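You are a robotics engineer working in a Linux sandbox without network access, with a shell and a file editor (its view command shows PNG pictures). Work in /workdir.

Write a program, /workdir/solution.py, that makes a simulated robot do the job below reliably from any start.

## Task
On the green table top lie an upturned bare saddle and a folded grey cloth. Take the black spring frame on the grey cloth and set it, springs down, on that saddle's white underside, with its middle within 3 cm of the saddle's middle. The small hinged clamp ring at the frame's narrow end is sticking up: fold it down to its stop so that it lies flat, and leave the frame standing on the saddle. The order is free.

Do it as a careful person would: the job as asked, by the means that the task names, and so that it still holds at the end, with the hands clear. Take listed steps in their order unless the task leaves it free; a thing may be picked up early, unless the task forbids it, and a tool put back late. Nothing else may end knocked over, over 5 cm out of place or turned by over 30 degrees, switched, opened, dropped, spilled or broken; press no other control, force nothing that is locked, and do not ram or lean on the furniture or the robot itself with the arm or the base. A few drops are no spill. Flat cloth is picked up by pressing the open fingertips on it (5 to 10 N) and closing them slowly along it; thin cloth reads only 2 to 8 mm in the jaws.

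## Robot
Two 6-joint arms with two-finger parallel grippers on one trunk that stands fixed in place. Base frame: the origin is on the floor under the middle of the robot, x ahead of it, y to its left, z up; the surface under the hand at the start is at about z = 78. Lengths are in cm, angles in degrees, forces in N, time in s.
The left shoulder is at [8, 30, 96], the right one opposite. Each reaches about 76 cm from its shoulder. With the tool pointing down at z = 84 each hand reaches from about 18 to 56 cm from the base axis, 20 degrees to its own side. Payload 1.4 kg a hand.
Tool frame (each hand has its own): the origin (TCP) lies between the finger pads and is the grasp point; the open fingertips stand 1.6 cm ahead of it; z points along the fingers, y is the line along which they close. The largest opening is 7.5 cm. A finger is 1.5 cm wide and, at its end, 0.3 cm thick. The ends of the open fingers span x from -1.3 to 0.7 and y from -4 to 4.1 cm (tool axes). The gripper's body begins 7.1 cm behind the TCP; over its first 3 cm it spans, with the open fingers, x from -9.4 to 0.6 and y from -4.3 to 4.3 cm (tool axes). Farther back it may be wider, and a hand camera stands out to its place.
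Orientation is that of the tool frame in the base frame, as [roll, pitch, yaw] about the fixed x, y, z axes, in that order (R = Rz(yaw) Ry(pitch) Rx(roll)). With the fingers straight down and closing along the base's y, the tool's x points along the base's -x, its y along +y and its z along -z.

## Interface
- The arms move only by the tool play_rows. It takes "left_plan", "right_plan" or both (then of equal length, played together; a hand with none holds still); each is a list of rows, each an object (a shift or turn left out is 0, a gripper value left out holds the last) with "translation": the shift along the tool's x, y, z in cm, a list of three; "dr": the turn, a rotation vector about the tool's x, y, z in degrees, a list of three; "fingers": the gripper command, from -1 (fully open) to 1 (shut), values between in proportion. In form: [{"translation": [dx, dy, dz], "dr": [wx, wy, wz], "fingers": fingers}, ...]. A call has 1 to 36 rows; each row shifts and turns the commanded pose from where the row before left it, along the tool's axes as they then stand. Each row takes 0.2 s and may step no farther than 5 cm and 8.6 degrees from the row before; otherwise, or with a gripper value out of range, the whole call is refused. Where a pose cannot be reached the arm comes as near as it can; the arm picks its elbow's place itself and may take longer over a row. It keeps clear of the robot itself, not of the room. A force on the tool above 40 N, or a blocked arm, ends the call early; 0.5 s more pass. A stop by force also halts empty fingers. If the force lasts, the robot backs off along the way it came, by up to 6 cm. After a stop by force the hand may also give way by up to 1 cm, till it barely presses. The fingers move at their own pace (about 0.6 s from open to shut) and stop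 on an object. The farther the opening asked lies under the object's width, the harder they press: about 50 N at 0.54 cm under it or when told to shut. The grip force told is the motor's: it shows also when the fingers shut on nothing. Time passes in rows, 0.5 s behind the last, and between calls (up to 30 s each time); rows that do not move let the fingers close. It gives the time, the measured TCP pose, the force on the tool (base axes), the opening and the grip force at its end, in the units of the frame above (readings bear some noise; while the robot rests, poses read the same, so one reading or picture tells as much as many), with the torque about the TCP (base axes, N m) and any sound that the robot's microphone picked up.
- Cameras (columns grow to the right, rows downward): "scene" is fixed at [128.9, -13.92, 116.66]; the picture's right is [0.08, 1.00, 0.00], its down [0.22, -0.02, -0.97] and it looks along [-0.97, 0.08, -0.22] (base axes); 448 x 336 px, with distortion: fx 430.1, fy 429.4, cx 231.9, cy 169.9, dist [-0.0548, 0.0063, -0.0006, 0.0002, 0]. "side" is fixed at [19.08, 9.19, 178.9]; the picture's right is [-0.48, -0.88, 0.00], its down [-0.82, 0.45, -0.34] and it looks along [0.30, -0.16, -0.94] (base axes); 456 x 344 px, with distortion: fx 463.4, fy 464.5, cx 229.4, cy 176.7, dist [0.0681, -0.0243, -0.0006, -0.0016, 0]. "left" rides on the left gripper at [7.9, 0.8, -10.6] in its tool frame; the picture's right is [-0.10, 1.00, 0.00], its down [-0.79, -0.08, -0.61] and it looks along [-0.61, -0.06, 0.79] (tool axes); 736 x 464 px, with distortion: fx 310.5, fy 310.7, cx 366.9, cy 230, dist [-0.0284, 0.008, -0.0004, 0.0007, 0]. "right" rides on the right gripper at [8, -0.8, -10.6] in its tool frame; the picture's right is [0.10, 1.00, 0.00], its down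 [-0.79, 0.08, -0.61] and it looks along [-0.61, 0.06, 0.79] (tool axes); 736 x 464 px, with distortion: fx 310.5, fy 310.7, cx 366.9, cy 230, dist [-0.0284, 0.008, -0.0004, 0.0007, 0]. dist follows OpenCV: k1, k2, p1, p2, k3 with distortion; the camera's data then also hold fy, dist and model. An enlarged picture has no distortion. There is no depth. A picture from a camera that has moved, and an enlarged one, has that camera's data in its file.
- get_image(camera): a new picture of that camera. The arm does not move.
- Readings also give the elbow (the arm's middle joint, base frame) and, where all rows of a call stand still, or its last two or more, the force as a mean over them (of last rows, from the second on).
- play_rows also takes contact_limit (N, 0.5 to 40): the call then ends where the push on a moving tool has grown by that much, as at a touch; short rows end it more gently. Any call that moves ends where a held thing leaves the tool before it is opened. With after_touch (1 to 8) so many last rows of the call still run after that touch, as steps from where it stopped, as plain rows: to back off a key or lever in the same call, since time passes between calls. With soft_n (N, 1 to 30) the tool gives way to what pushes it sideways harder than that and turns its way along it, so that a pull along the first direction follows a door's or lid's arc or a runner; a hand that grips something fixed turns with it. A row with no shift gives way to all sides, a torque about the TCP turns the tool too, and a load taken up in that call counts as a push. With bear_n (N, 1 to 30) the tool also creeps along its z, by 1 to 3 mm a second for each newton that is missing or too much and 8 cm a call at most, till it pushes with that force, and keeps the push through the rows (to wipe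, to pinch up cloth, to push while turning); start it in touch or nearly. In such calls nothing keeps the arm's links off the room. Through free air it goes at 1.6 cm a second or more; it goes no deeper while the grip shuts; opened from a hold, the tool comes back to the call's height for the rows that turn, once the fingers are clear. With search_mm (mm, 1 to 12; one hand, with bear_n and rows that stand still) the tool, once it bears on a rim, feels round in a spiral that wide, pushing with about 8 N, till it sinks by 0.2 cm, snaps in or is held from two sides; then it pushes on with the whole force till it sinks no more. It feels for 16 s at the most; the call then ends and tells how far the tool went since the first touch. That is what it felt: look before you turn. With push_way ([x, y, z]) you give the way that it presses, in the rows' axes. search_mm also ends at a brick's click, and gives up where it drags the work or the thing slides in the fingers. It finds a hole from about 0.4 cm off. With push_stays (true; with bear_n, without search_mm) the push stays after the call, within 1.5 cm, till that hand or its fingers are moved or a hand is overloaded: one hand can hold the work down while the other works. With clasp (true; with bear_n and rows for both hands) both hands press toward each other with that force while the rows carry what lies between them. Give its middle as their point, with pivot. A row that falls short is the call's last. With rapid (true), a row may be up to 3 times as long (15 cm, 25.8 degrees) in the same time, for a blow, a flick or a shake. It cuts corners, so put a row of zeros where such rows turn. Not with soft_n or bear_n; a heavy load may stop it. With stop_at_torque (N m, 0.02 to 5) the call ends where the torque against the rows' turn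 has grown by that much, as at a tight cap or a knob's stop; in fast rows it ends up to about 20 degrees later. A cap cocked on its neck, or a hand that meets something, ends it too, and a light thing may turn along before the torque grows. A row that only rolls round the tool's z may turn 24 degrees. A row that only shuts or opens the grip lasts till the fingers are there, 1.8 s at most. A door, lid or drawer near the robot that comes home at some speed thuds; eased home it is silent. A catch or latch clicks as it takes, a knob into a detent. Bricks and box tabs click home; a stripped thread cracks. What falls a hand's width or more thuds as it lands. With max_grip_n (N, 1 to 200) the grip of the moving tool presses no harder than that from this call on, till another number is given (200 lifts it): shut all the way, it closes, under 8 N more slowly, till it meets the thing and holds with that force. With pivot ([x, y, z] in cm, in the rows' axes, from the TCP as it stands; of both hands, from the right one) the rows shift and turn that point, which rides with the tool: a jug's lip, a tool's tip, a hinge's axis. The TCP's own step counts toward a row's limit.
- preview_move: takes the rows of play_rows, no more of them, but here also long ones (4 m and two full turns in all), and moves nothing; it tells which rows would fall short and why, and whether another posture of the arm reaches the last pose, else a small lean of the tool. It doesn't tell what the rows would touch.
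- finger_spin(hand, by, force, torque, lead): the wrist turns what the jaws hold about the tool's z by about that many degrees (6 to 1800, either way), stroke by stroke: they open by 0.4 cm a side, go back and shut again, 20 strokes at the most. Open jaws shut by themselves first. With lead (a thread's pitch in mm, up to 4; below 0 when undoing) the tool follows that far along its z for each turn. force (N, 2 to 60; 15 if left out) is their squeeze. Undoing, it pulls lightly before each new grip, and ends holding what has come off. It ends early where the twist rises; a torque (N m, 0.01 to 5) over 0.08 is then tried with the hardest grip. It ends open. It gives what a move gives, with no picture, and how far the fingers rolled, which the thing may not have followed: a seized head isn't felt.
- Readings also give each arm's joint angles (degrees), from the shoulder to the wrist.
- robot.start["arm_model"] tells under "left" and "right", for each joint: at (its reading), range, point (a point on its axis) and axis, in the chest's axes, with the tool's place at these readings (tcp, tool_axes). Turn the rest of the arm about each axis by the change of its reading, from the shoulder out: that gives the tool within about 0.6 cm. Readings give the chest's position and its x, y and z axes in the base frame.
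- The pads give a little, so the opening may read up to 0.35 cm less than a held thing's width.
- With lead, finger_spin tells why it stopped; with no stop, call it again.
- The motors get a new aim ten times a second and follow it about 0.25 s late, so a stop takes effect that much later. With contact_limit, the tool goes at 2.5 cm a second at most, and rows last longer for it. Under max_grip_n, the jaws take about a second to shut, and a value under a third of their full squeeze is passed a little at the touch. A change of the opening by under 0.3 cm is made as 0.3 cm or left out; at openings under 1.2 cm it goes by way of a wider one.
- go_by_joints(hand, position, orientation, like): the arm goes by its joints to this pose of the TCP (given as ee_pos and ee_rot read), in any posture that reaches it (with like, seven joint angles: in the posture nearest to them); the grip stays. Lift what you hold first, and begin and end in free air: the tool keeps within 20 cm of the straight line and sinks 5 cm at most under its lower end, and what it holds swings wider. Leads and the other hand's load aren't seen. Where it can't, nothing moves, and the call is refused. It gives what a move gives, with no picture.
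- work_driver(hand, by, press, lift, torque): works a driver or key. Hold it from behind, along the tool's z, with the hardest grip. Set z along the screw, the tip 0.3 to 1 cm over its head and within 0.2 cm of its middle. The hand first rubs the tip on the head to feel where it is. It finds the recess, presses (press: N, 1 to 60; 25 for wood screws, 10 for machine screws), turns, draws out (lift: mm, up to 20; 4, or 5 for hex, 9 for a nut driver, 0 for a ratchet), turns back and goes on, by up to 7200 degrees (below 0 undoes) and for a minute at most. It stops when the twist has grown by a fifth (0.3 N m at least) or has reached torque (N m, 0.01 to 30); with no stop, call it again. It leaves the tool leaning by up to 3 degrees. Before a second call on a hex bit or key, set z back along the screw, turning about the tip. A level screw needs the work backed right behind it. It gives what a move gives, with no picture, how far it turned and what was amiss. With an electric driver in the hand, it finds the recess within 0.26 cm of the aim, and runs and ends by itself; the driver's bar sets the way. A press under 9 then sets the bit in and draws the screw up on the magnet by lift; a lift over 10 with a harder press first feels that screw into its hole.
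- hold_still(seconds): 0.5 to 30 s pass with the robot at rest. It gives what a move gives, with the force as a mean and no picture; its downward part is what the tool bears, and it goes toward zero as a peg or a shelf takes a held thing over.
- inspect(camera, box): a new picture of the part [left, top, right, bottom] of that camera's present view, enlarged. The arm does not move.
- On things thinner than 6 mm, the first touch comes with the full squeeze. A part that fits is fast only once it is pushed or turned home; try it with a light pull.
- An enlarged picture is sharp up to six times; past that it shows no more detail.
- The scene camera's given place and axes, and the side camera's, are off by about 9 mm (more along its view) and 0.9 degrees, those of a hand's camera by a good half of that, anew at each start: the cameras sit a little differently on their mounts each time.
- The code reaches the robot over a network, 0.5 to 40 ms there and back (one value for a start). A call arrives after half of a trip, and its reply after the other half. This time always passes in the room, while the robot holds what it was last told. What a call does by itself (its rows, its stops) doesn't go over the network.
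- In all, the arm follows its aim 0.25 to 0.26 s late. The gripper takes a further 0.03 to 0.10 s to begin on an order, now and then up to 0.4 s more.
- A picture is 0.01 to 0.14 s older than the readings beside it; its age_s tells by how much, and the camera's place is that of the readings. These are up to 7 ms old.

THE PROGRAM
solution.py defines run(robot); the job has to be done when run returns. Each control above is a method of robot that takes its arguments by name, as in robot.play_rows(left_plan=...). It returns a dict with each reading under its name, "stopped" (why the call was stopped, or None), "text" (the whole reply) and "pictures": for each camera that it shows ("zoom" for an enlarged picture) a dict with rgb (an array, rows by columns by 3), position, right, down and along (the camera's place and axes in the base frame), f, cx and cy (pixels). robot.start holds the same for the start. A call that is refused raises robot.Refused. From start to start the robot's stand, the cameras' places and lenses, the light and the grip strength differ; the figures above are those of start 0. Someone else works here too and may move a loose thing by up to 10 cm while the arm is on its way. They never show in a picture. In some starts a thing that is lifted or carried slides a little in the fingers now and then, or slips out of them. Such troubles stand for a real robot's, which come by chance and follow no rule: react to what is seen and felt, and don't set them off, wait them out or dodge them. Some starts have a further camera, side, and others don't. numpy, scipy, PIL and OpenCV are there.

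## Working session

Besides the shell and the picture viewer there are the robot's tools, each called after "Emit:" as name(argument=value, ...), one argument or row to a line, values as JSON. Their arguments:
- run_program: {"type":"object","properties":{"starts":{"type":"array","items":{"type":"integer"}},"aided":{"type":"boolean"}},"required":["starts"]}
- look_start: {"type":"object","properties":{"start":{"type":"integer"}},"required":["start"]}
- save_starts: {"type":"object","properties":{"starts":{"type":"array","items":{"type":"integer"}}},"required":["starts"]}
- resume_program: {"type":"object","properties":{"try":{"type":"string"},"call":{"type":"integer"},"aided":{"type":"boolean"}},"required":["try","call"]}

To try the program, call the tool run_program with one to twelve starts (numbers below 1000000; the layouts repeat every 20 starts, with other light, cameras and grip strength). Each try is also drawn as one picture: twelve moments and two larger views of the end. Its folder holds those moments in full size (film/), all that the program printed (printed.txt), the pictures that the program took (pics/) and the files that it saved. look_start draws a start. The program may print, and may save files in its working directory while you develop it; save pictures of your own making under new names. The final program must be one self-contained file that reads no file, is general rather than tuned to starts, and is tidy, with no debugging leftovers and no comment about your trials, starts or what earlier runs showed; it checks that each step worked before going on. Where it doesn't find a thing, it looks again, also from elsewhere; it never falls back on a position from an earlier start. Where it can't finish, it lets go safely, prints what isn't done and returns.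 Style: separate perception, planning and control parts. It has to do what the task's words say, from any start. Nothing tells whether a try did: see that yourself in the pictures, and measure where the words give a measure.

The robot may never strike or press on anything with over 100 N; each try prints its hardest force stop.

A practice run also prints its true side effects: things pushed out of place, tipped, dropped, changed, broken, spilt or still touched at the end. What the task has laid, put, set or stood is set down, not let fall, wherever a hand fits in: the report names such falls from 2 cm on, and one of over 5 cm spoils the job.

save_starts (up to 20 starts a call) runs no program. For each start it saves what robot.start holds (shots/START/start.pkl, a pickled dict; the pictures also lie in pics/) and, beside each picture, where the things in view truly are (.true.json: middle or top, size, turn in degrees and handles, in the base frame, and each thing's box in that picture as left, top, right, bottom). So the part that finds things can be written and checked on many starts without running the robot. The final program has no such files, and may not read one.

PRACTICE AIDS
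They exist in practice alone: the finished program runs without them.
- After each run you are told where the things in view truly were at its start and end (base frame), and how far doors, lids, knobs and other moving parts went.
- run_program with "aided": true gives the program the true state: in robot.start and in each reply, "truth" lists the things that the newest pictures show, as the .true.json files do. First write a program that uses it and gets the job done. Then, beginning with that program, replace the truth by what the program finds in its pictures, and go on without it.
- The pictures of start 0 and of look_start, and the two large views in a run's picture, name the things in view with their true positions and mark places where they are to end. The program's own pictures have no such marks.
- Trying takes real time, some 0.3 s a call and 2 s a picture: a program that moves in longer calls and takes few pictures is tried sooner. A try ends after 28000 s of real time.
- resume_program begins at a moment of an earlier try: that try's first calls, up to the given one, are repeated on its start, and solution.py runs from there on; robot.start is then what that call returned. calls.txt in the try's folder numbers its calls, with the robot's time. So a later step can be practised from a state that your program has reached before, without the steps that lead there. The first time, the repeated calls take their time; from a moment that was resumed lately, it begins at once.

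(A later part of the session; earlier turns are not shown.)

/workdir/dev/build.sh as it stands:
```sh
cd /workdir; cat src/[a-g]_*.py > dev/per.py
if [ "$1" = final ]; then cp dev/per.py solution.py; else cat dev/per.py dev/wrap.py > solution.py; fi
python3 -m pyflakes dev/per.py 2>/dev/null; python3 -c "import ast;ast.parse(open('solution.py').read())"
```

```bash
cd /workdir && cat src/c_vision.py
```

```text
# ----------------------------------------------------------------------------------------------
# Perception: fitting the shapes to pictures
# ----------------------------------------------------------------------------------------------

Outline = namedtuple("Outline", "pixels normals depths")  # the normals point to the bright side
Fit = namedtuple("Fit", "pose score seen")  # share of the outline that has an edge, and that is in view
Ring = namedtuple("Ring", "angle lead")
NO_FIT = Fit(np.eye(4), 0.0, 0.0)


def worth(fit):
    return fit.score * np.sqrt(fit.seen)


class View:
    """An undistorted picture with its camera."""

    def __init__(self, picture):
        self.pose = make_pose(
            Rotation.from_matrix(np.c_[picture["right"], picture["down"], picture["along"]]).as_matrix(),
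            picture["position"])
        self.focal = np.array([picture["f"], picture.get("fy", picture["f"])], float)
        self.centre = np.array([picture["cx"], picture["cy"]], float)
        self.rgb = np.asarray(picture["rgb"])
        if picture.get("dist") is not None:
            lens = np.diag([*self.focal, 1.0])
            lens[:2, 2] = self.centre
            maps = cv2.initUndistortRectifyMap(lens, np.asarray(picture["dist"], float), None, lens,
                                               self.rgb.shape[1::-1], cv2.CV_32FC1)
            self.rgb = cv2.remap(self.rgb, *maps, cv2.INTER_LINEAR, borderMode=cv2.BORDER_REPLICATE)
        self.grey = cv2.cvtColor(self.rgb, cv2.COLOR_RGB2GRAY).astype(np.float32)
        self.tone = np.log(cv2.GaussianBlur(self.grey, (0, 0), 0.8) + 20)
        self.free = np.ones(self.grey.shape, np.uint8)

    def project(self, points):
        """Pixels and depths of points in the base frame."""
        local = apply(inverse(self.pose), points)
        depth = np.maximum(local[..., 2], 0.5)
        return local[..., :2] / depth[..., None] * self.focal + self.centre, depth

    def rays(self, pixels):
        """Directions through pixels, scaled to depth 1."""
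        local = np.c_[(np.atleast_2d(pixels) - self.centre) / self.focal, np.ones(len(np.atleast_2d(pixels)))]
        return local @ self.pose[:3, :3].T

    def scale_at(self, point):
        """Pixels per cm."""
        return self.focal[0] / max(self.project(point)[1], 5.0)

    def shows(self, pixels):
        height, width = self.free.shape
        columns, rows = np.round(pixels).astype(int).T
        inside = (columns > 2) & (columns < width - 3) & (rows > 2) & (rows < height - 3)
        return inside & (self.free[rows.clip(0, height - 1), columns.clip(0, width - 1)] > 0)

    def tone_at(self, pixels):
        return map_coordinates(self.tone, [pixels[..., 1], pixels[..., 0]], order=1, mode="nearest")


def subpixel(pixels):
    return np.round(np.clip(pixels, -5000, 5000) * 16).astype(np.int32)


def depth_picture(view, pose, shape):
    """The shape drawn as the camera would see it: depth where it is, zero elsewhere."""
    pieces = []
    for points, radius in shape.wires:
        pixels, depth = view.project(apply(pose, points))
        run = np.gradient(pixels, axis=0)
        across = run[:, ::-1] * (1, -1) / (np.linalg.norm(run, axis=1, keepdims=True) + 1e-9)
        across *= (radius * view.focal[0] / depth)[:, None]
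        one, other = subpixel(pixels + across), subpixel(pixels - across)
        pieces += zip(depth[1:], np.stack([one[:-1], one[1:], other[1:], other[:-1]], axis=1))
    for corners in shape.solids:
        pixels, depth = view.project(apply(pose, corners))
        pieces.append((depth.mean(), cv2.convexHull(subpixel(pixels))))
    picture = np.zeros(view.grey.shape, np.float32)
    for depth, polygon in sorted(pieces, key=lambda piece: -piece[0]):
        if depth > 2:
            cv2.fillConvexPoly(picture, polygon, float(depth), shift=4)
    return picture


def outline_of(depths, bright_outside=True, most=700):
    mask = (depths > 0).astype(np.uint8)
    rows, columns = np.nonzero(mask - cv2.erode(mask, cv2.getStructuringElement(cv2.MORPH_CROSS, (3, 3))))
    keep = np.unique(np.linspace(0, len(rows) - 1, min(most, len(rows))).astype(int))
    rows, columns = rows[keep], columns[keep]
    soft = cv2.GaussianBlur(mask.astype(np.float32), (0, 0), 1.0)
    slope = np.stack([cv2.Sobel(soft, -1, *order)[rows, columns] for order in ((1, 0), (0, 1))], axis=1)
    size = np.linalg.norm(slope, axis=1)
    clear = size > 1.0
    normals = slope[clear] / size[clear, None] * (-1 if bright_outside else 1)
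    return Outline(np.c_[columns, rows][clear].astype(float), normals, depths[rows, columns][clear])


def dark_outline(shape):
    return lambda view, pose: outline_of(depth_picture(view, pose, shape))


def pan_outline(view, pose):
    """Outline of as much of the saddle's white underside as its rim lets the camera see."""
    sectors = [np.array([a, b, 0.8 * b, 0.8 * a]) for a, b in zip(PAN_EDGE, np.roll(PAN_EDGE, 1, axis=0))]
    depths = depth_picture(view, pose, Shape([], sectors))
    middle = depth_picture(view, pose, Shape([], [0.85 * PAN_EDGE]))
    opening = np.zeros(depths.shape, np.uint8)
    cv2.fillPoly(opening, [subpixel(view.project(apply(pose, RIM_EDGE))[0])], 1, shift=4)
    return outline_of(np.where(depths > 0, depths, middle) * opening, bright_outside=False, most=300)


def nearest_edges(view, outline, reach, contrast=0.1):
    """For each outline point: how far along its normal a dark-to-bright edge lies, and how clear it is."""
    steps = np.arange(-np.ceil(reach) - 2, np.ceil(reach) + 3)
    tones = view.tone_at(outline.pixels[:, None] + steps[:, None] * outline.normals[:, None])
    rise = tones[:, 2:] - tones[:, :-2]
    peak = (rise[:, 1:-1] >= rise[:, :-2]) & (rise[:, 1:-1] >= rise[:, 2:])
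    merit = np.tanh(rise[:, 1:-1] / (3 * contrast)) * peak * np.exp(-0.7 * (steps[2:-2] / reach) ** 2)
    best, each = merit.argmax(axis=1), np.arange(len(merit))
    before, at, after = (rise[each, best + i] for i in range(3))
    offset = steps[best + 2] + np.clip(0.5 * (before - after) / np.minimum(before - 2 * at + after, -1e-6), -0.5, 0.5)
    found = outline.pixels + offset[:, None] * outline.normals
    tangents = outline.normals[:, ::-1] * (1, -1)
    skew = np.abs(view.tone_at(found + tangents) - view.tone_at(found - tangents))
    clarity = np.clip(at / contrast - 0.3, 0, 1) * peak[each, best] * (skew < 0.6 * at)
    return offset, clarity * view.shows(outline.pixels)


def agreement(view, outline, roughness=0.09, contrast=0.1):
    """For each outline point, from 0 to 1, whether the picture has its edge within roughness (cm)."""
    tolerance = np.maximum(1.4, roughness * view.focal[0] / outline.depths)
    offset, clarity = nearest_edges(view, outline, 2 * np.median(tolerance), contrast)
    return clarity / (1 + (offset / tolerance) ** 4)


def fit_pose(view, outline_at, guess, doubt, reaches=(0.8, 0.6, 0.4, 0.3, 0.2, 0.15, 0.15), extent=None,
             roughness=0.09, contrast=0.1):
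    """Moves a guessed pose till its outline lies on the picture's edges.

    doubt holds the guess's standard deviations in the order of difference(); reaches are the
    distances, in cm, over which edges are sought in each round; extent is a set of the shape's
    points by which to tell how much of it is in view.
    """
    pose, scale = guess, view.scale_at(guess[:3, 3])
    stiffness = np.diag(1 / np.square(np.asarray(doubt, float)))
    for reach in reaches:
        outline = outline_at(view, pose)
        if len(outline.pixels) < 30:
            return Fit(guess, 0.0, 0.0)
        reach = max(2.0, reach * scale)
        offset, clarity = nearest_edges(view, outline, reach, contrast)
        rays = view.rays(outline.pixels)
        arms = view.pose[:3, 3] + rays * outline.depths[:, None] - pose[:3, 3]
        slant = (outline.normals * (outline.pixels - view.centre)).sum(axis=1)
        pull = np.c_[outline.normals * view.focal, -slant] @ view.pose[:3, :3].T / outline.depths[:, None]
        slopes = np.c_[pull, np.radians(np.cross(arms, pull))]
        change = np.zeros(6)
        for _ in range(5):
            weights = clarity / (1 + ((offset - slopes @ change) / (0.35 * reach)) ** 2) ** 2 / reach ** 2
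            change = np.linalg.solve((slopes.T * weights) @ slopes + stiffness,
                                     (slopes.T * weights) @ offset + stiffness @ difference(guess, pose))
        pose = displaced(pose, change)
    outline = outline_at(view, pose)
    shown = view.shows(outline.pixels)
    if shown.sum() < 30:
        return Fit(guess, 0.0, 0.0)
    score = agreement(view, outline, roughness, contrast)[shown].mean()
    seen = shown.mean() if extent is None else view.shows(view.project(apply(pose, extent))[0]).mean()
    return Fit(pose, float(score), float(seen))


def wire_samples():
    """Points on the frame's wires and the wires' directions there."""
    thin = [points for points, radius in FRAME_BODY.wires if radius < 0.3]
    points = np.vstack(thin)
    runs = np.vstack([np.gradient(wire, axis=0) for wire in thin])
    lengths = np.linalg.norm(runs, axis=1)
    chosen = np.searchsorted(np.cumsum(lengths), np.arange(0.5, lengths.sum(), 1.5))
    return points[chosen], runs[chosen] / lengths[chosen, None]


WIRE_POINTS, WIRE_RUNS = wire_samples()


def spread_out(view, cues, scale, slack):
    """Maps of a cue, one per direction, widened by slack (cm) and less what is usual around each pixel."""
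    size = 2 * int(round(slack * scale)) + 1
    near = cv2.getStructuringElement(cv2.MORPH_ELLIPSE, (size, size))
    maps = np.array([cv2.dilate(cue, near) for cue in cues])
    maps -= 0.7 * cv2.blur(maps.mean(axis=0), (int(3 * scale) + 1,) * 2)
    return np.pad(maps * view.free, ((0, 0), (1, 1), (1, 1)))


def wire_cues(view, scale):
    """For 8 directions over half a turn, how much each pixel looks like a dark wire."""
    tone = cv2.GaussianBlur(view.tone, (0, 0), max(0.3, 0.1 * scale))

    def moved(picture, x, y):
        return cv2.warpAffine(picture, np.float32([[1, 0, x], [0, 1, y]]), picture.shape[::-1],
                              borderMode=cv2.BORDER_REPLICATE)

    ridges = []
    for x, y in circle(max(2.0, 0.42 * scale), 16)[:8]:
        line = (tone + moved(tone, 0.7 * x, 0.7 * y) + moved(tone, -0.7 * x, -0.7 * y)) / 3
        ridges.append(np.maximum(np.minimum(moved(line, -y, x), moved(line, y, -x)) - line, 0))
    ridges = np.array(ridges)
    return np.tanh(ridges / 0.2) * (ridges >= 0.7 * ridges.max(axis=0))


def edge_cues(view):
    """For 16 directions over a full turn, how much each pixel looks like a step from dark to bright."""
    down, right = np.gradient(view.tone)
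    size = np.hypot(right, down)
    return [np.tanh(size / 0.1) * (right * x + down * y > 0.94 * size) for x, y in circle(1).astype(np.float32)]


def votes_for(view, maps, points, directions, shifts):
    """How well points with their directions in the picture match the maps under each of many shifts."""
    layer = np.round(np.arctan2(directions[:, 1], directions[:, 0]) * 8 / np.pi).astype(np.int32) % len(maps)
    local = apply(inverse(view.pose), points).astype(np.float32)
    moves = (shifts @ view.pose[:3, :3]).astype(np.float32)
    near = 1 / np.maximum(local[:, 2] + moves[:, 2:], 1)
    columns, rows = (((local[:, i] + moves[:, i:i + 1]) * near * np.float32(view.focal[i])
                      + np.float32(view.centre[i] + 1.5)).clip(0, maps.shape[2 - i] - 1).astype(np.int32)
                     for i in (0, 1))
    return maps[layer, rows, columns].mean(axis=1)


def wire_votes(view, maps, pose, shifts):
    points = apply(pose, WIRE_POINTS)
    middle = points + shifts.mean(axis=0)
    runs = view.project(middle + 0.1 * WIRE_RUNS @ pose[:3, :3].T)[0] - view.project(middle)[0]
    return votes_for(view, maps, points, runs, shifts)


def grid(*spans):
    """All points of a regular grid; each span is (half width, step)."""
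    axes = [np.arange(-round(half / step), round(half / step) + 1) * step for half, step in spans]
    return np.stack(np.meshgrid(*axes, indexing="ij"), axis=-1).reshape(-1, len(spans))


def best_leads(leads, count):
    """The poses with the most votes, leaving out those that nearly repeat a better one."""
    chosen = []
    for _, pose in sorted(leads, key=lambda lead: -lead[0]):
        if len(chosen) < count and all(np.any(np.greater(gap(pose, other), (1.0, 8))) for other in chosen):
            chosen.append(pose)
    return chosen


def search_frame(view, poses, half_width, doubt, tries=4):
    """Seeks the spring frame at the given poses, each shifted sideways by up to half_width (x, y)."""
    scale = view.scale_at(poses[0][:3, 3])
    cues = wire_cues(view, scale)
    coarse, fine = spread_out(view, cues, scale, 0.45), spread_out(view, cues, scale, 0.15)
    shifts = grid((half_width[0], 0.7), (half_width[1], 0.7), (0, 1))
    leads = []
    for pose in poses:
        for part in np.array_split(shifts, len(shifts) // 1200 + 1):
            votes = wire_votes(view, coarse, pose, part)
            leads.append((votes.max(), shift(*part[votes.argmax()]) @ pose))
    nudges = grid((0.9, 0.3), (0.9, 0.3), (1.5, 1.5)) @ view.pose[:3, :3].T
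    closer = []
    for pose in best_leads(leads, 5 * tries):
        about = pose @ shift(0, 0, 4)
        options = [displaced(about, np.r_[0, 0, 0, twist]) @ shift(0, 0, -4) for twist in grid((4, 4), (4, 4), (4, 4))]
        votes = np.array([wire_votes(view, fine, option, nudges) for option in options])
        option, nudge = np.unravel_index(votes.argmax(), votes.shape)
        closer.append((votes.max(), shift(*nudges[nudge]) @ options[option]))
    fits = [track_frame(view, pose, doubt) for pose in best_leads(closer, tries)]
    return max(fits, key=worth)


def search_saddle(view, poses, half_width, doubt, tries=4):
    """Seeks a white pan in a black rim at the given poses, each shifted sideways by up to half_width."""
    shifts = grid((half_width[0], 0.8), (half_width[1], 0.8), (0, 1))
    height, width = view.tone.shape

    def tones(points):
        pixels = view.project(points + shifts[:, None])[0]
        columns, rows = np.round(pixels).astype(int).transpose(2, 0, 1)
        inside = (columns >= 0) & (columns < width) & (rows >= 0) & (rows < height)
        return np.where(inside, view.tone[rows.clip(0, height - 1), columns.clip(0, width - 1)], np.nan)

    leads = []
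    for pose in poses:
        contrast = tones(apply(pose, 0.84 * PAN_EDGE)) - tones(apply(pose, RIM_EDGE * (1.02, 1.02, 0.8)))
        votes = np.nan_to_num(np.clip(contrast - 0.3, 0, 1)).mean(axis=1)
        leads.append((votes.max(), shift(*shifts[votes.argmax()]) @ pose))
    fits = [track_saddle(view, pose, doubt) for pose in best_leads(leads, tries)]
    return max(fits, key=worth)


def track_saddle(view, guess, doubt):
    return fit_pose(view, pan_outline, guess, doubt, reaches=(1.5, 1.2, 1.0, 0.8, 0.6, 0.5, 0.5),
                    extent=PAN_EDGE, roughness=0.22, contrast=0.25)


def track_frame(view, guess, doubt):
    return fit_pose(view, dark_outline(FRAME_BODY), guess, doubt, extent=WIRE_POINTS)


def refind(view, shape, guesses, half_widths, doubt, scale):
    """Seeks a dark shape's outline close around some guesses; this also works from very near."""
    maps = spread_out(view, edge_cues(view), scale, 0.14)
    shifts = grid(*((half_width, 0.25) for half_width in half_widths))
    leads = []
    for pose in guesses:
        outline = outline_of(depth_picture(view, pose, shape), most=400)
        if len(outline.pixels) >= 30:
            points = view.pose[:3, 3] + view.rays(outline.pixels) * outline.depths[:, None]
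            votes = votes_for(view, maps, points, outline.normals, shifts)
            leads += [(votes[i], shift(*shifts[i]) @ pose) for i in np.argsort(-votes)[:60]]
    fits = [fit_pose(view, dark_outline(shape), pose, doubt, reaches=(0.4, 0.3, 0.3, 0.2, 0.15, 0.15))
            for pose in best_leads(leads, 3)]
    return max(fits, key=lambda fit: fit.score, default=NO_FIT)


def refind_frame(view, guess):
    return refind(view, FRAME_BODY, [guess @ turn("z", yaw) for yaw in (-4, 0, 4)], (2, 2, 1.25),
                  (1, 1, 1, 3, 3, 3), view.scale_at(apply(guess, HINGE)))


def camera_mount(view, tool, opening):
    """The hand camera's true place in the tool's axes, found from the fingertips that it sees."""
    last_row = view.project(apply(tool, (FINGER_NEAR_EDGE, 0, -3.0)))[0][1]
    view.free[int(last_row):] = 0
    fit = refind(view, finger_shape(opening), [tool], (2, 2, 2), (0.5, 0.5, 0.5, 0.15, 0.15, 0.15),
                 view.scale_at(tool[:3, 3]))
    return Fit(inverse(fit.pose) @ view.pose, fit.score, fit.seen)


def hide_gripper(view, tool, opening):
    """Takes the camera's own gripper out of the part of the picture that counts."""
    body = np.array([(x, y, -7.0) for x in (-9.4, 1.0) for y in (-6.5, 6.5)] + [(1.0, y, -10.5) for y in (-6.5, 6.5)])
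    covered = depth_picture(view, tool, Shape([], finger_shape(opening).solids + [body])) > 0
    view.free[cv2.dilate(covered.astype(np.uint8), np.ones((7, 7))) > 0] = 0


def ring_angle_in(view, pose):
    """The hinge angle that the picture bears out best, and its lead over angles well away from it."""
    angles = np.r_[-9:15:1.5, 15:106:3]
    body = (depth_picture(view, pose, FRAME_BODY) > 0).astype(np.uint8)
    open_air = cv2.dilate(body, np.ones((3, 3))) == 0
    votes = np.zeros(len(angles))
    for i, angle in enumerate(angles):
        outline = outline_of(depth_picture(view, pose, Shape([], ring_solids(angle))), most=2000)
        if len(outline.pixels):
            columns, rows = outline.pixels.astype(int).T
            counts = open_air[rows, columns] & view.shows(outline.pixels)
            votes[i] = (agreement(view, outline)[counts] - 0.35).sum() / view.scale_at(apply(pose, HINGE))
    best = votes.argmax()
    return Ring(float(angles[best]), float(votes[best] - votes[np.abs(angles - angles[best]) > 10].max()))
```

```bash
cd /workdir && sh dev/build.sh final && awk 'length>120{print FILENAME": "FNR}' solution.py; python3 - <<'E'
import ast,re,collections
t=open('/workdir/solution.py').read(); tree=ast.parse(t)
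names=set()
for n in ast.walk(tree):
    if isinstance(n,(ast.FunctionDef,ast.ClassDef)): names.add(n.name)
    if isinstance(n,ast.Name) and isinstance(n.ctx,ast.Store): names.add(n.id)
    if isinstance(n,ast.Attribute) and isinstance(n.ctx,ast.Store): names.add(n.attr)
    if isinstance(n,ast.arg): names.add(n.arg)
    if isinstance(n,ast.alias): names.add(n.asname or n.name)
c=collections.Counter(re.findall(r'[A-Za-z_][A-Za-z_0-9]*',t))
print([n for n in names if c[n]<2]); print(len(t.split('\n')))
E
grep -n -i -E "open\(|pickle|truth|debug|TODO|trial|start [0-9]" solution.py
```

```text
[]
1337
```

Emit:
run_program(
  starts=[400,401,402,403,404,405,406,407,408,409,410,411],
)

```text
start 400: the program ran to its end; ended at 92 s after 61 calls; force stops 0; side effects: none; picture: runs/047_start400/film.png
truly, at the start (base frame, cm): spring frame middle [51.9, 13.0, 84.3], turned -90.0 degrees; bicycle saddle middle [50.9, -17.6, 82.4], turned -111.0 degrees; seat post clamp middle [53.6, 13.0, 89.3], turned to 80.0 degrees (shut 0.0, open 100.0); flange nut middle [46.0, -31.6, 78.3], turned -50.0 degrees; flange nut middle [50.1, -36.6, 78.3], turned -21.0 degrees; flange nut middle [52.0, -33.7, 78.3], turned -67.0 degrees; flange nut middle [52.2, -35.0, 78.3], turned -44.0 degrees; flange nut middle [53.9, -32.0, 78.3], turned -90.0 degrees; folded cleaning cloth middle [52.0, 13.0, 79.0], turned -90.0 degrees; torn bag of nuts middle [67.2, -38.7, 79.4]; water bottle middle [62.9, -65.0, 81.0], turned -53.0 degrees
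truly, at the end (base frame, cm): spring frame middle [50.4, -17.8, 90.1], turned -134.0 degrees; bicycle saddle middle [50.9, -17.6, 82.4], turned -111.0 degrees; seat post clamp middle [52.8, -20.1, 93.2], turned to -0.0 degrees (shut 0.0, open 100.0); flange nut middle [46.0, -31.6, 78.3], turned -50.0 degrees; flange nut middle [50.1, -36.6, 78.3], turned -21.0 degrees; flange nut middle [52.2, -35.0, 78.3], turned -44.0 degrees; flange nut middle [52.0, -33.7, 78.3], turned -67.0 degrees; flange nut middle [53.9, -32.0, 78.3], turned -90.0 degrees; folded cleaning cloth middle [52.0, 13.0, 79.0], turned -90.0 degrees; torn bag of nuts middle [67.2, -38.7, 79.4]; bottle cap middle [54.3, -71.6, 81.0], turned -53.0 degrees; water bottle middle [62.9, -65.0, 81.0], turned -53.0 degrees
truly, parts that move: seat post clamp turns from 0 (shut) to 100 (open) degrees: 80 at the start, -0 to 80 on the way, -0 at the end; seat post clamp turns from 0 (shut) to 100 (open) degrees: 23.6 at the start, -0 to 23.6 on the way, -0 at the end; seat post clamp turns from 0 (shut) to 100 (open) degrees: -0 at the start, -0 to -0 on the way, -0 at the end; seat post clamp turns from 0 (shut) to 100 (open) degrees: -0 at the start, -0 to -0 on the way, -0 at the end; seat post clamp turns from 0 (shut) to 100 (open) degrees: -0 at the start, -0 to -0 on the way, -0 at the end

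start 401: the program ran to its end; ended at 143 s after 80 calls; force stops 0; side effects: none; picture: runs/047_start401/film.png
truly, at the start (base frame, cm): spring frame middle [56.9, 18.0, 84.3], turned -90.0 degrees; bicycle saddle middle [55.9, -12.6, 82.4], turned -111.0 degrees; seat post clamp middle [58.6, 18.0, 89.3], turned to 80.0 degrees (shut 0.0, open 100.0); flange nut middle [51.0, -26.6, 78.3], turned -50.0 degrees; flange nut middle [55.1, -31.6, 78.3], turned -21.0 degrees; flange nut middle [57.0, -28.7, 78.3], turned -67.0 degrees; flange nut middle [57.2, -30.0, 78.3], turned -44.0 degrees; flange nut middle [58.9, -27.0, 78.3], turned -90.0 degrees; folded cleaning cloth middle [57.0, 18.0, 79.0], turned -90.0 degrees; torn bag of nuts middle [72.2, -33.7, 79.4]; water bottle middle [67.9, -60.0, 81.0], turned -53.0 degrees
truly, at the end (base frame, cm): spring frame middle [55.6, -12.9, 90.1], turned -135.0 degrees; bicycle saddle middle [55.9, -12.6, 82.4], turned -111.0 degrees; seat post clamp middle [57.9, -15.2, 93.2], turned to -0.0 degrees (shut 0.0, open 100.0); flange nut middle [51.0, -26.6, 78.3], turned -50.0 degrees; flange nut middle [55.1, -31.6, 78.3], turned -21.0 degrees; flange nut middle [57.2, -30.0, 78.3], turned -44.0 degrees; flange nut middle [57.0, -28.7, 78.3], turned -67.0 degrees; flange nut middle [58.9, -27.0, 78.3], turned -90.0 degrees; folded cleaning cloth middle [57.0, 18.0, 79.0], turned -90.0 degrees; bottle cap middle [59.3, -66.6, 81.0], turned -53.0 degrees; torn bag of nuts middle [72.2, -33.7, 79.4]; water bottle middle [67.9, -60.0, 81.0], turned -53.0 degrees
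truly, parts that move: seat post clamp turns from 0 (shut) to 100 (open) degrees: 80 at the start, -0 to 80 on the way, -0 at the end; seat post clamp turns from 0 (shut) to 100 (open) degrees: 22.3 at the start, -0 to 22.3 on the way, -0 at the end; seat post clamp turns from 0 (shut) to 100 (open) degrees: -0 at the start, -0 to -0 on the way, -0 at the end; seat post clamp turns from 0 (shut) to 100 (open) degrees: -0 at the start, -0 to -0 on the way, -0 at the end; seat post clamp turns from 0 (shut) to 100 (open) degrees: -0 at the start, -0 to -0 on the way, -0 at the end
Looking again: stopped in row 9 (left hand): the held thing left the tool; the commanded pose is now the measured one

start 402: the program ran to its end; ended at 93 s after 62 calls; force stops 0; side effects: none; picture: runs/047_start402/film.png
truly, at the start (base frame, cm): spring frame middle [56.9, 13.0, 84.3], turned -90.0 degrees; bicycle saddle middle [55.9, -17.6, 82.4], turned -111.0 degrees; seat post clamp middle [58.6, 13.0, 89.3], turned to 80.0 degrees (shut 0.0, open 100.0); flange nut middle [51.0, -31.6, 78.3], turned -50.0 degrees; flange nut middle [55.1, -36.6, 78.3], turned -21.0 degrees; flange nut middle [57.0, -33.7, 78.3], turned -67.0 degrees; flange nut middle [57.2, -35.0, 78.3], turned -44.0 degrees; flange nut middle [58.9, -32.0, 78.3], turned -90.0 degrees; folded cleaning cloth middle [57.0, 13.0, 79.0], turned -90.0 degrees; torn bag of nuts middle [72.2, -38.7, 79.4]
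truly, at the end (base frame, cm): spring frame middle [55.4, -17.9, 90.1], turned -138.0 degrees; bicycle saddle middle [55.9, -17.6, 82.4], turned -111.0 degrees; seat post clamp middle [57.6, -20.3, 93.2], turned to -0.0 degrees (shut 0.0, open 100.0); flange nut middle [51.0, -31.6, 78.3], turned -50.0 degrees; flange nut middle [55.1, -36.6, 78.3], turned -21.0 degrees; flange nut middle [57.0, -33.7, 78.3], turned -67.0 degrees; flange nut middle [57.2, -35.0, 78.3], turned -44.0 degrees; flange nut middle [58.9, -32.0, 78.3], turned -90.0 degrees; folded cleaning cloth middle [57.0, 13.0, 79.0], turned -90.0 degrees; torn bag of nuts middle [72.2, -38.7, 79.4]; bottle cap middle [59.3, -71.6, 81.0], turned -53.0 degrees
truly, parts that move: seat post clamp turns from 0 (shut) to 100 (open) degrees: 80 at the start, -0 to 80 on the way, -0 at the end; seat post clamp turns from 0 (shut) to 100 (open) degrees: 27.6 at the start, 0 to 27.6 on the way, 0 at the end; seat post clamp turns from 0 (shut) to 100 (open) degrees: -0 at the start, -0 to -0 on the way, -0 at the end; seat post clamp turns from 0 (shut) to 100 (open) degrees: -0 at the start, -0 to -0 on the way, -0 at the end; seat post clamp turns from 0 (shut) to 100 (open) degrees: -0 at the start, -0 to -0 on the way, -0 at the end

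start 403: the program ran to its end; ended at 90 s after 57 calls; force stops 0; side effects: none; picture: runs/047_start403/film.png
truly, at the start (base frame, cm): spring frame middle [51.9, 13.0, 84.3], turned -90.0 degrees; bicycle saddle middle [50.9, -17.6, 82.4], turned -111.0 degrees; seat post clamp middle [53.6, 13.0, 89.3], turned to 80.0 degrees (shut 0.0, open 100.0); flange nut middle [46.0, -31.6, 78.3], turned -50.0 degrees; flange nut middle [50.1, -36.6, 78.3], turned -21.0 degrees; flange nut middle [52.0, -33.7, 78.3], turned -67.0 degrees; flange nut middle [52.2, -35.0, 78.3], turned -44.0 degrees; flange nut middle [53.9, -32.0, 78.3], turned -90.0 degrees; folded cleaning cloth middle [52.0, 13.0, 79.0], turned -90.0 degrees; torn bag of nuts middle [67.2, -38.7, 79.4]; water bottle middle [62.9, -65.0, 81.0], turned -53.0 degrees; bottle cap middle [54.3, -71.6, 81.0], turned -53.0 degrees
truly, at the end (base frame, cm): spring frame middle [50.7, -17.8, 90.1], turned -135.0 degrees; bicycle saddle middle [50.9, -17.6, 82.4], turned -111.0 degrees; seat post clamp middle [53.0, -20.2, 93.2], turned to -0.0 degrees (shut 0.0, open 100.0); flange nut middle [46.0, -31.6, 78.3], turned -50.0 degrees; flange nut middle [50.1, -36.6, 78.3], turned -21.0 degrees; flange nut middle [52.0, -33.7, 78.3], turned -67.0 degrees; flange nut middle [52.2, -35.0, 78.3], turned -44.0 degrees; flange nut middle [53.9, -32.0, 78.3], turned -90.0 degrees; folded cleaning cloth middle [52.0, 13.0, 79.0], turned -90.0 degrees; torn bag of nuts middle [67.2, -38.7, 79.4]; bottle cap middle [54.3, -71.6, 81.0], turned -53.0 degrees; water bottle middle [62.9, -65.0, 81.0], turned -53.0 degrees
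truly, parts that move: seat post clamp turns from 0 (shut) to 100 (open) degrees: 80 at the start, 0 to 80 on the way, -0 at the end; seat post clamp turns from 0 (shut) to 100 (open) degrees: 29 at the start, 18.5 to 29 on the way, 18.5 at the end; seat post clamp turns from 0 (shut) to 100 (open) degrees: -0 at the start, -0 to -0 on the way, -0 at the end; seat post clamp turns from 0 (shut) to 100 (open) degrees: -0 at the start, -0 to -0 on the way, -0 at the end; seat post clamp turns from 0 (shut) to 100 (open) degrees: -0 at the start, -0 to -0 on the way, -0 at the end; seat post clamp turns from 0 (shut) to 100 (open) degrees: 0 at the start, 0 to 0 on the way, 0 at the end

start 404: the program ran to its end; ended at 94 s after 62 calls; force stops 0; side effects: none; picture: runs/047_start404/film.png
truly, at the start (base frame, cm): spring frame middle [56.9, 18.0, 84.3], turned -90.0 degrees; bicycle saddle middle [55.9, -12.6, 82.4], turned -111.0 degrees; seat post clamp middle [58.6, 18.0, 89.3], turned to 80.0 degrees (shut 0.0, open 100.0); flange nut middle [51.0, -26.6, 78.3], turned -50.0 degrees; flange nut middle [55.1, -31.6, 78.3], turned -21.0 degrees; flange nut middle [57.0, -28.7, 78.3], turned -67.0 degrees; flange nut middle [57.2, -30.0, 78.3], turned -44.0 degrees; flange nut middle [58.9, -27.0, 78.3], turned -90.0 degrees; folded cleaning cloth middle [57.0, 18.0, 79.0], turned -90.0 degrees; torn bag of nuts middle [72.2, -33.7, 79.4]; water bottle middle [67.9, -60.0, 81.0], turned -53.0 degrees
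truly, at the end (base frame, cm): spring frame middle [56.2, -13.3, 90.1], turned -132.0 degrees; bicycle saddle middle [55.9, -12.6, 82.4], turned -111.0 degrees; seat post clamp middle [58.6, -15.5, 93.2], turned to -0.0 degrees (shut 0.0, open 100.0); flange nut middle [51.0, -26.6, 78.3], turned -50.0 degrees; flange nut middle [55.1, -31.6, 78.3], turned -21.0 degrees; flange nut middle [57.2, -30.0, 78.3], turned -44.0 degrees; flange nut middle [57.0, -28.7, 78.3], turned -67.0 degrees; flange nut middle [58.9, -27.0, 78.3], turned -90.0 degrees; folded cleaning cloth middle [57.0, 18.1, 79.0], turned -90.0 degrees; torn bag of nuts middle [72.2, -33.7, 79.4]; bottle cap middle [59.3, -66.6, 81.0], turned -53.0 degrees; water bottle middle [67.9, -60.0, 81.0], turned -53.0 degrees
truly, parts that move: seat post clamp turns from 0 (shut) to 100 (open) degrees: 80 at the start, -0 to 80 on the way, -0 at the end; seat post clamp turns from 0 (shut) to 100 (open) degrees: 23.5 at the start, -0 to 23.5 on the way, -0 at the end; seat post clamp turns from 0 (shut) to 100 (open) degrees: -0 at the start, -0 to -0 on the way, -0 at the end; seat post clamp turns from 0 (shut) to 100 (open) degrees: -0 at the start, -0 to -0 on the way, -0 at the end; seat post clamp turns from 0 (shut) to 100 (open) degrees: -0 at the start, -0 to -0 on the way, -0 at the end

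start 405: the program ran to its end; ended at 95 s after 62 calls; force stops 0; side effects: none; picture: runs/047_start405/film.png
truly, at the start (base frame, cm): spring frame middle [56.9, 13.0, 84.3], turned -90.0 degrees; bicycle saddle middle [55.9, -17.6, 82.4], turned -111.0 degrees; seat post clamp middle [58.6, 13.0, 89.3], turned to 80.0 degrees (shut 0.0, open 100.0); flange nut middle [51.0, -31.6, 78.3], turned -50.0 degrees; flange nut middle [55.1, -36.6, 78.3], turned -21.0 degrees; flange nut middle [57.0, -33.7, 78.3], turned -67.0 degrees; flange nut middle [57.2, -35.0, 78.3], turned -44.0 degrees; flange nut middle [58.9, -32.0, 78.3], turned -90.0 degrees; folded cleaning cloth middle [57.0, 13.0, 79.0], turned -90.0 degrees; torn bag of nuts middle [72.2, -38.7, 79.4]
truly, at the end (base frame, cm): spring frame middle [54.9, -17.5, 90.1], turned -136.0 degrees; bicycle saddle middle [55.9, -17.6, 82.4], turned -111.0 degrees; seat post clamp middle [57.2, -19.8, 93.2], turned to -0.0 degrees (shut 0.0, open 100.0); flange nut middle [51.0, -31.6, 78.3], turned -50.0 degrees; flange nut middle [55.1, -36.6, 78.3], turned -21.0 degrees; flange nut middle [57.0, -33.7, 78.3], turned -67.0 degrees; flange nut middle [57.2, -35.0, 78.3], turned -44.0 degrees; flange nut middle [58.9, -32.0, 78.3], turned -90.0 degrees; folded cleaning cloth middle [57.0, 13.1, 79.0], turned -90.0 degrees; torn bag of nuts middle [72.2, -38.7, 79.4]; bottle cap middle [59.3, -71.6, 81.0], turned -53.0 degrees
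truly, parts that move: seat post clamp turns from 0 (shut) to 100 (open) degrees: 80 at the start, -0 to 80 on the way, -0 at the end; seat post clamp turns from 0 (shut) to 100 (open) degrees: 24.1 at the start, -0 to 24.1 on the way, -0 at the end; seat post clamp turns from 0 (shut) to 100 (open) degrees: -0 at the start, -0 to -0 on the way, -0 at the end; seat post clamp turns from 0 (shut) to 100 (open) degrees: -0 at the start, -0 to -0 on the way, -0 at the end; seat post clamp turns from 0 (shut) to 100 (open) degrees: -0 at the start, -0 to -0 on the way, -0 at the end

start 406: the program ran to its end; ended at 94 s after 61 calls; force stops 0; side effects: none; picture: runs/047_start406/film.png
truly, at the start (base frame, cm): spring frame middle [51.9, 13.0, 84.3], turned -90.0 degrees; bicycle saddle middle [50.9, -17.6, 82.4], turned -111.0 degrees; seat post clamp middle [53.6, 13.0, 89.3], turned to 80.0 degrees (shut 0.0, open 100.0); flange nut middle [46.0, -31.6, 78.3], turned -50.0 degrees; flange nut middle [50.1, -36.6, 78.3], turned -21.0 degrees; flange nut middle [52.0, -33.7, 78.3], turned -67.0 degrees; flange nut middle [52.2, -35.0, 78.3], turned -44.0 degrees; flange nut middle [53.9, -32.0, 78.3], turned -90.0 degrees; folded cleaning cloth middle [52.0, 13.0, 79.0], turned -90.0 degrees; torn bag of nuts middle [67.2, -38.7, 79.4]; water bottle middle [62.9, -65.0, 81.0], turned -53.0 degrees
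truly, at the end (base frame, cm): spring frame middle [49.4, -17.1, 90.1], turned -137.0 degrees; bicycle saddle middle [50.9, -17.6, 82.4], turned -111.0 degrees; seat post clamp middle [51.7, -19.5, 93.2], turned to -0.0 degrees (shut 0.0, open 100.0); flange nut middle [46.0, -31.6, 78.3], turned -50.0 degrees; flange nut middle [50.1, -36.6, 78.3], turned -21.0 degrees; flange nut middle [52.2, -35.0, 78.3], turned -44.0 degrees; flange nut middle [52.0, -33.7, 78.3], turned -67.0 degrees; flange nut middle [53.9, -32.0, 78.3], turned -90.0 degrees; folded cleaning cloth middle [52.0, 13.0, 79.0], turned -90.0 degrees; torn bag of nuts middle [67.2, -38.7, 79.4]; bottle cap middle [54.3, -71.6, 81.0], turned -53.0 degrees; water bottle middle [62.9, -65.0, 81.0], turned -53.0 degrees
truly, parts that move: seat post clamp turns from 0 (shut) to 100 (open) degrees: 80 at the start, -0 to 80 on the way, -0 at the end; seat post clamp turns from 0 (shut) to 100 (open) degrees: 27 at the start, -0 to 27 on the way, -0 at the end; seat post clamp turns from 0 (shut) to 100 (open) degrees: -0 at the start, -0 to -0 on the way, -0 at the end; seat post clamp turns from 0 (shut) to 100 (open) degrees: -0 at the start, -0 to -0 on the way, -0 at the end; seat post clamp turns from 0 (shut) to 100 (open) degrees: -0 at the start, -0 to -0 on the way, -0 at the end

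start 407: the program ran to its end; ended at 95 s after 63 calls; force stops 0; side effects: none; picture: runs/047_start407/film.png
truly, at the start (base frame, cm): spring frame middle [56.9, 18.0, 84.3], turned -90.0 degrees; bicycle saddle middle [55.9, -12.6, 82.4], turned -111.0 degrees; seat post clamp middle [58.6, 18.0, 89.3], turned to 80.0 degrees (shut 0.0, open 100.0); flange nut middle [51.0, -26.6, 78.3], turned -50.0 degrees; flange nut middle [55.1, -31.6, 78.3], turned -21.0 degrees; flange nut middle [57.0, -28.7, 78.3], turned -67.0 degrees; flange nut middle [57.2, -30.0, 78.3], turned -44.0 degrees; flange nut middle [58.9, -27.0, 78.3], turned -90.0 degrees; folded cleaning cloth middle [57.0, 18.0, 79.0], turned -90.0 degrees; torn bag of nuts middle [72.2, -33.7, 79.4]; water bottle middle [67.9, -60.0, 81.0], turned -53.0 degrees; bottle cap middle [59.3, -66.6, 81.0], turned -53.0 degrees
truly, at the end (base frame, cm): spring frame middle [55.1, -12.4, 90.1], turned -135.0 degrees; bicycle saddle middle [55.9, -12.6, 82.4], turned -111.0 degrees; seat post clamp middle [57.4, -14.7, 93.2], turned to -0.0 degrees (shut 0.0, open 100.0); flange nut middle [51.0, -26.6, 78.3], turned -50.0 degrees; flange nut middle [55.1, -31.6, 78.3], turned -21.0 degrees; flange nut middle [57.2, -30.0, 78.3], turned -44.0 degrees; flange nut middle [57.0, -28.7, 78.3], turned -67.0 degrees; flange nut middle [58.9, -27.0, 78.3], turned -90.0 degrees; folded cleaning cloth middle [57.0, 18.0, 79.0], turned -90.0 degrees; bottle cap middle [59.3, -66.6, 81.0], turned -53.0 degrees; torn bag of nuts middle [72.2, -33.7, 79.4]; water bottle middle [67.9, -60.0, 81.0], turned -53.0 degrees
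truly, parts that move: seat post clamp turns from 0 (shut) to 100 (open) degrees: 80 at the start, -0 to 80 on the way, -0 at the end; seat post clamp turns from 0 (shut) to 100 (open) degrees: 34.7 at the start, -0 to 34.7 on the way, -0 at the end; seat post clamp turns from 0 (shut) to 100 (open) degrees: -0 at the start, -0 to -0 on the way, -0 at the end; seat post clamp turns from 0 (shut) to 100 (open) degrees: -0 at the start, -0 to -0 on the way, -0 at the end; seat post clamp turns from 0 (shut) to 100 (open) degrees: -0 at the start, -0 to -0 on the way, -0 at the end

start 408: the program ran to its end; ended at 97 s after 63 calls; force stops 0; side effects: none; picture: runs/047_start408/film.png
truly, at the start (base frame, cm): spring frame middle [56.9, 13.0, 84.3], turned -90.0 degrees; bicycle saddle middle [55.9, -17.6, 82.4], turned -111.0 degrees; seat post clamp middle [58.6, 13.0, 89.3], turned to 80.0 degrees (shut 0.0, open 100.0); flange nut middle [51.0, -31.6, 78.3], turned -50.0 degrees; flange nut middle [55.1, -36.6, 78.3], turned -21.0 degrees; flange nut middle [57.0, -33.7, 78.3], turned -67.0 degrees; flange nut middle [57.2, -35.0, 78.3], turned -44.0 degrees; flange nut middle [58.9, -32.0, 78.3], turned -90.0 degrees; folded cleaning cloth middle [57.0, 13.0, 79.0], turned -90.0 degrees; torn bag of nuts middle [72.2, -38.7, 79.4]
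truly, at the end (base frame, cm): spring frame middle [55.4, -17.9, 90.1], turned -135.0 degrees; bicycle saddle middle [55.9, -17.6, 82.4], turned -111.0 degrees; seat post clamp middle [57.7, -20.2, 93.2], turned to -0.0 degrees (shut 0.0, open 100.0); flange nut middle [51.0, -31.6, 78.3], turned -50.0 degrees; flange nut middle [55.1, -36.6, 78.3], turned -21.0 degrees; flange nut middle [57.0, -33.7, 78.3], turned -67.0 degrees; flange nut middle [57.2, -35.0, 78.3], turned -44.0 degrees; flange nut middle [58.9, -32.0, 78.3], turned -90.0 degrees; folded cleaning cloth middle [57.0, 13.0, 79.0], turned -90.0 degrees; torn bag of nuts middle [72.2, -38.7, 79.4]
truly, parts that move: seat post clamp turns from 0 (shut) to 100 (open) degrees: 80 at the start, -0 to 80 on the way, -0 at the end; seat post clamp turns from 0 (shut) to 100 (open) degrees: 23.1 at the start, -0 to 23.1 on the way, -0 at the end; seat post clamp turns from 0 (shut) to 100 (open) degrees: -0 at the start, -0 to -0 on the way, -0 at the end; seat post clamp turns from 0 (shut) to 100 (open) degrees: -0 at the start, -0 to -0 on the way, -0 at the end; seat post clamp turns from 0 (shut) to 100 (open) degrees: -0 at the start, -0 to -0 on the way, -0 at the end

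start 409: the program ran to its end; ended at 94 s after 60 calls; force stops 0; side effects: none; picture: runs/047_start409/film.png
truly, at the start (base frame, cm): spring frame middle [51.9, 13.0, 84.3], turned -90.0 degrees; bicycle saddle middle [50.9, -17.6, 82.4], turned -111.0 degrees; seat post clamp middle [53.6, 13.0, 89.3], turned to 80.0 degrees (shut 0.0, open 100.0); flange nut middle [46.0, -31.6, 78.3], turned -50.0 degrees; flange nut middle [50.1, -36.6, 78.3], turned -21.0 degrees; flange nut middle [52.0, -33.7, 78.3], turned -67.0 degrees; flange nut middle [52.2, -35.0, 78.3], turned -44.0 degrees; flange nut middle [53.9, -32.0, 78.3], turned -90.0 degrees; folded cleaning cloth middle [52.0, 13.0, 79.0], turned -90.0 degrees; torn bag of nuts middle [67.2, -38.7, 79.4]; water bottle middle [62.9, -65.0, 81.0], turned -53.0 degrees; bottle cap middle [54.3, -71.6, 81.0], turned -53.0 degrees
truly, at the end (base frame, cm): spring frame middle [50.6, -17.8, 90.1], turned -135.0 degrees; bicycle saddle middle [50.9, -17.6, 82.4], turned -111.0 degrees; seat post clamp middle [52.9, -20.2, 93.2], turned to -0.0 degrees (shut 0.0, open 100.0); flange nut middle [46.0, -31.6, 78.3], turned -50.0 degrees; flange nut middle [50.1, -36.6, 78.3], turned -21.0 degrees; flange nut middle [52.2, -35.0, 78.3], turned -44.0 degrees; flange nut middle [52.0, -33.7, 78.3], turned -67.0 degrees; flange nut middle [53.9, -32.0, 78.3], turned -90.0 degrees; folded cleaning cloth middle [51.9, 13.0, 79.0], turned -90.0 degrees; torn bag of nuts middle [67.2, -38.7, 79.4]; bottle cap middle [54.3, -71.6, 81.0], turned -53.0 degrees; water bottle middle [62.9, -65.0, 81.0], turned -53.0 degrees
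truly, parts that move: seat post clamp turns from 0 (shut) to 100 (open) degrees: 80 at the start, -0 to 80 on the way, -0 at the end; seat post clamp turns from 0 (shut) to 100 (open) degrees: 35.7 at the start, 17.3 to 35.7 on the way, 17.3 at the end; seat post clamp turns from 0 (shut) to 100 (open) degrees: -0 at the start, -0 to -0 on the way, -0 at the end; seat post clamp turns from 0 (shut) to 100 (open) degrees: -0 at the start, -0 to -0 on the way, -0 at the end; seat post clamp turns from 0 (shut) to 100 (open) degrees: 0.1 at the start, 0.1 to 0.1 on the way, 0.1 at the end; seat post clamp turns from 0 (shut) to 100 (open) degrees: -0 at the start, -0 to -0 on the way, -0 at the end

start 410: the program ran to its end; ended at 89 s after 60 calls; force stops 0; side effects: none; picture: runs/047_start410/film.png
truly, at the start (base frame, cm): spring frame middle [56.9, 18.0, 84.3], turned -90.0 degrees; bicycle saddle middle [55.9, -12.6, 82.4], turned -111.0 degrees; seat post clamp middle [58.6, 18.0, 89.3], turned to 80.0 degrees (shut 0.0, open 100.0); flange nut middle [51.0, -26.6, 78.3], turned -50.0 degrees; flange nut middle [55.1, -31.6, 78.3], turned -21.0 degrees; flange nut middle [57.0, -28.7, 78.3], turned -67.0 degrees; flange nut middle [57.2, -30.0, 78.3], turned -44.0 degrees; flange nut middle [58.9, -27.0, 78.3], turned -90.0 degrees; folded cleaning cloth middle [57.0, 18.0, 79.0], turned -90.0 degrees; torn bag of nuts middle [72.2, -33.7, 79.4]; water bottle middle [67.9, -60.0, 81.0], turned -53.0 degrees
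truly, at the end (base frame, cm): spring frame middle [55.8, -12.8, 90.1], turned -134.0 degrees; bicycle saddle middle [55.9, -12.6, 82.4], turned -111.0 degrees; seat post clamp middle [58.1, -15.0, 93.2], turned to -0.0 degrees (shut 0.0, open 100.0); flange nut middle [51.0, -26.6, 78.3], turned -50.0 degrees; flange nut middle [55.1, -31.6, 78.3], turned -21.0 degrees; flange nut middle [57.2, -30.0, 78.3], turned -44.0 degrees; flange nut middle [57.0, -28.7, 78.3], turned -67.0 degrees; flange nut middle [58.9, -27.0, 78.3], turned -90.0 degrees; folded cleaning cloth middle [57.0, 18.0, 79.0], turned -90.0 degrees; bottle cap middle [59.3, -66.6, 81.0], turned -53.0 degrees; torn bag of nuts middle [72.2, -33.7, 79.4]; water bottle middle [67.9, -60.0, 81.0], turned -53.0 degrees
truly, parts that move: seat post clamp turns from 0 (shut) to 100 (open) degrees: 80 at the start, -0 to 80 on the way, -0 at the end; seat post clamp turns from 0 (shut) to 100 (open) degrees: 30.1 at the start, -0 to 30.1 on the way, -0 at the end; seat post clamp turns from 0 (shut) to 100 (open) degrees: -0 at the start, -0 to -0 on the way, -0 at the end; seat post clamp turns from 0 (shut) to 100 (open) degrees: -0 at the start, -0 to -0 on the way, -0 at the end; seat post clamp turns from 0 (shut) to 100 (open) degrees: -0 at the start, -0 to -0 on the way, -0 at the end

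start 411: the program ran to its end; ended at 95 s after 62 calls; force stops 0; side effects: none; picture: runs/047_start411/film.png
truly, at the start (base frame, cm): spring frame middle [56.9, 13.0, 84.3], turned -90.0 degrees; bicycle saddle middle [55.9, -17.6, 82.4], turned -111.0 degrees; seat post clamp middle [58.6, 13.0, 89.3], turned to 80.0 degrees (shut 0.0, open 100.0); flange nut middle [51.0, -31.6, 78.3], turned -50.0 degrees; flange nut middle [55.1, -36.6, 78.3], turned -21.0 degrees; flange nut middle [57.0, -33.7, 78.3], turned -67.0 degrees; flange nut middle [57.2, -35.0, 78.3], turned -44.0 degrees; flange nut middle [58.9, -32.0, 78.3], turned -90.0 degrees; folded cleaning cloth middle [57.0, 13.0, 79.0], turned -90.0 degrees; torn bag of nuts middle [72.2, -38.7, 79.4]
truly, at the end (base frame, cm): spring frame middle [55.0, -17.4, 90.1], turned -135.0 degrees; bicycle saddle middle [55.9, -17.6, 82.4], turned -111.0 degrees; seat post clamp middle [57.3, -19.7, 93.2], turned to -0.0 degrees (shut 0.0, open 100.0); flange nut middle [51.0, -31.6, 78.3], turned -50.0 degrees; flange nut middle [55.1, -36.6, 78.3], turned -21.0 degrees; flange nut middle [57.0, -33.7, 78.3], turned -67.0 degrees; flange nut middle [57.2, -35.0, 78.3], turned -44.0 degrees; flange nut middle [58.9, -32.0, 78.3], turned -90.0 degrees; folded cleaning cloth middle [57.0, 13.0, 79.0], turned -90.0 degrees; torn bag of nuts middle [72.2, -38.7, 79.4]; bottle cap middle [59.3, -71.6, 81.0], turned -53.0 degrees
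truly, parts that move: seat post clamp turns from 0 (shut) to 100 (open) degrees: 80 at the start, -0 to 80 on the way, -0 at the end; seat post clamp turns from 0 (shut) to 100 (open) degrees: 31.7 at the start, -0 to 31.7 on the way, -0 at the end; seat post clamp turns from 0 (shut) to 100 (open) degrees: -0 at the start, -0 to -0 on the way, -0 at the end; seat post clamp turns from 0 (shut) to 100 (open) degrees: -0 at the start, -0 to -0 on the way, -0 at the end; seat post clamp turns from 0 (shut) to 100 (open) degrees: -0 at the start, -0 to -0 on the way, -0 at the end
```

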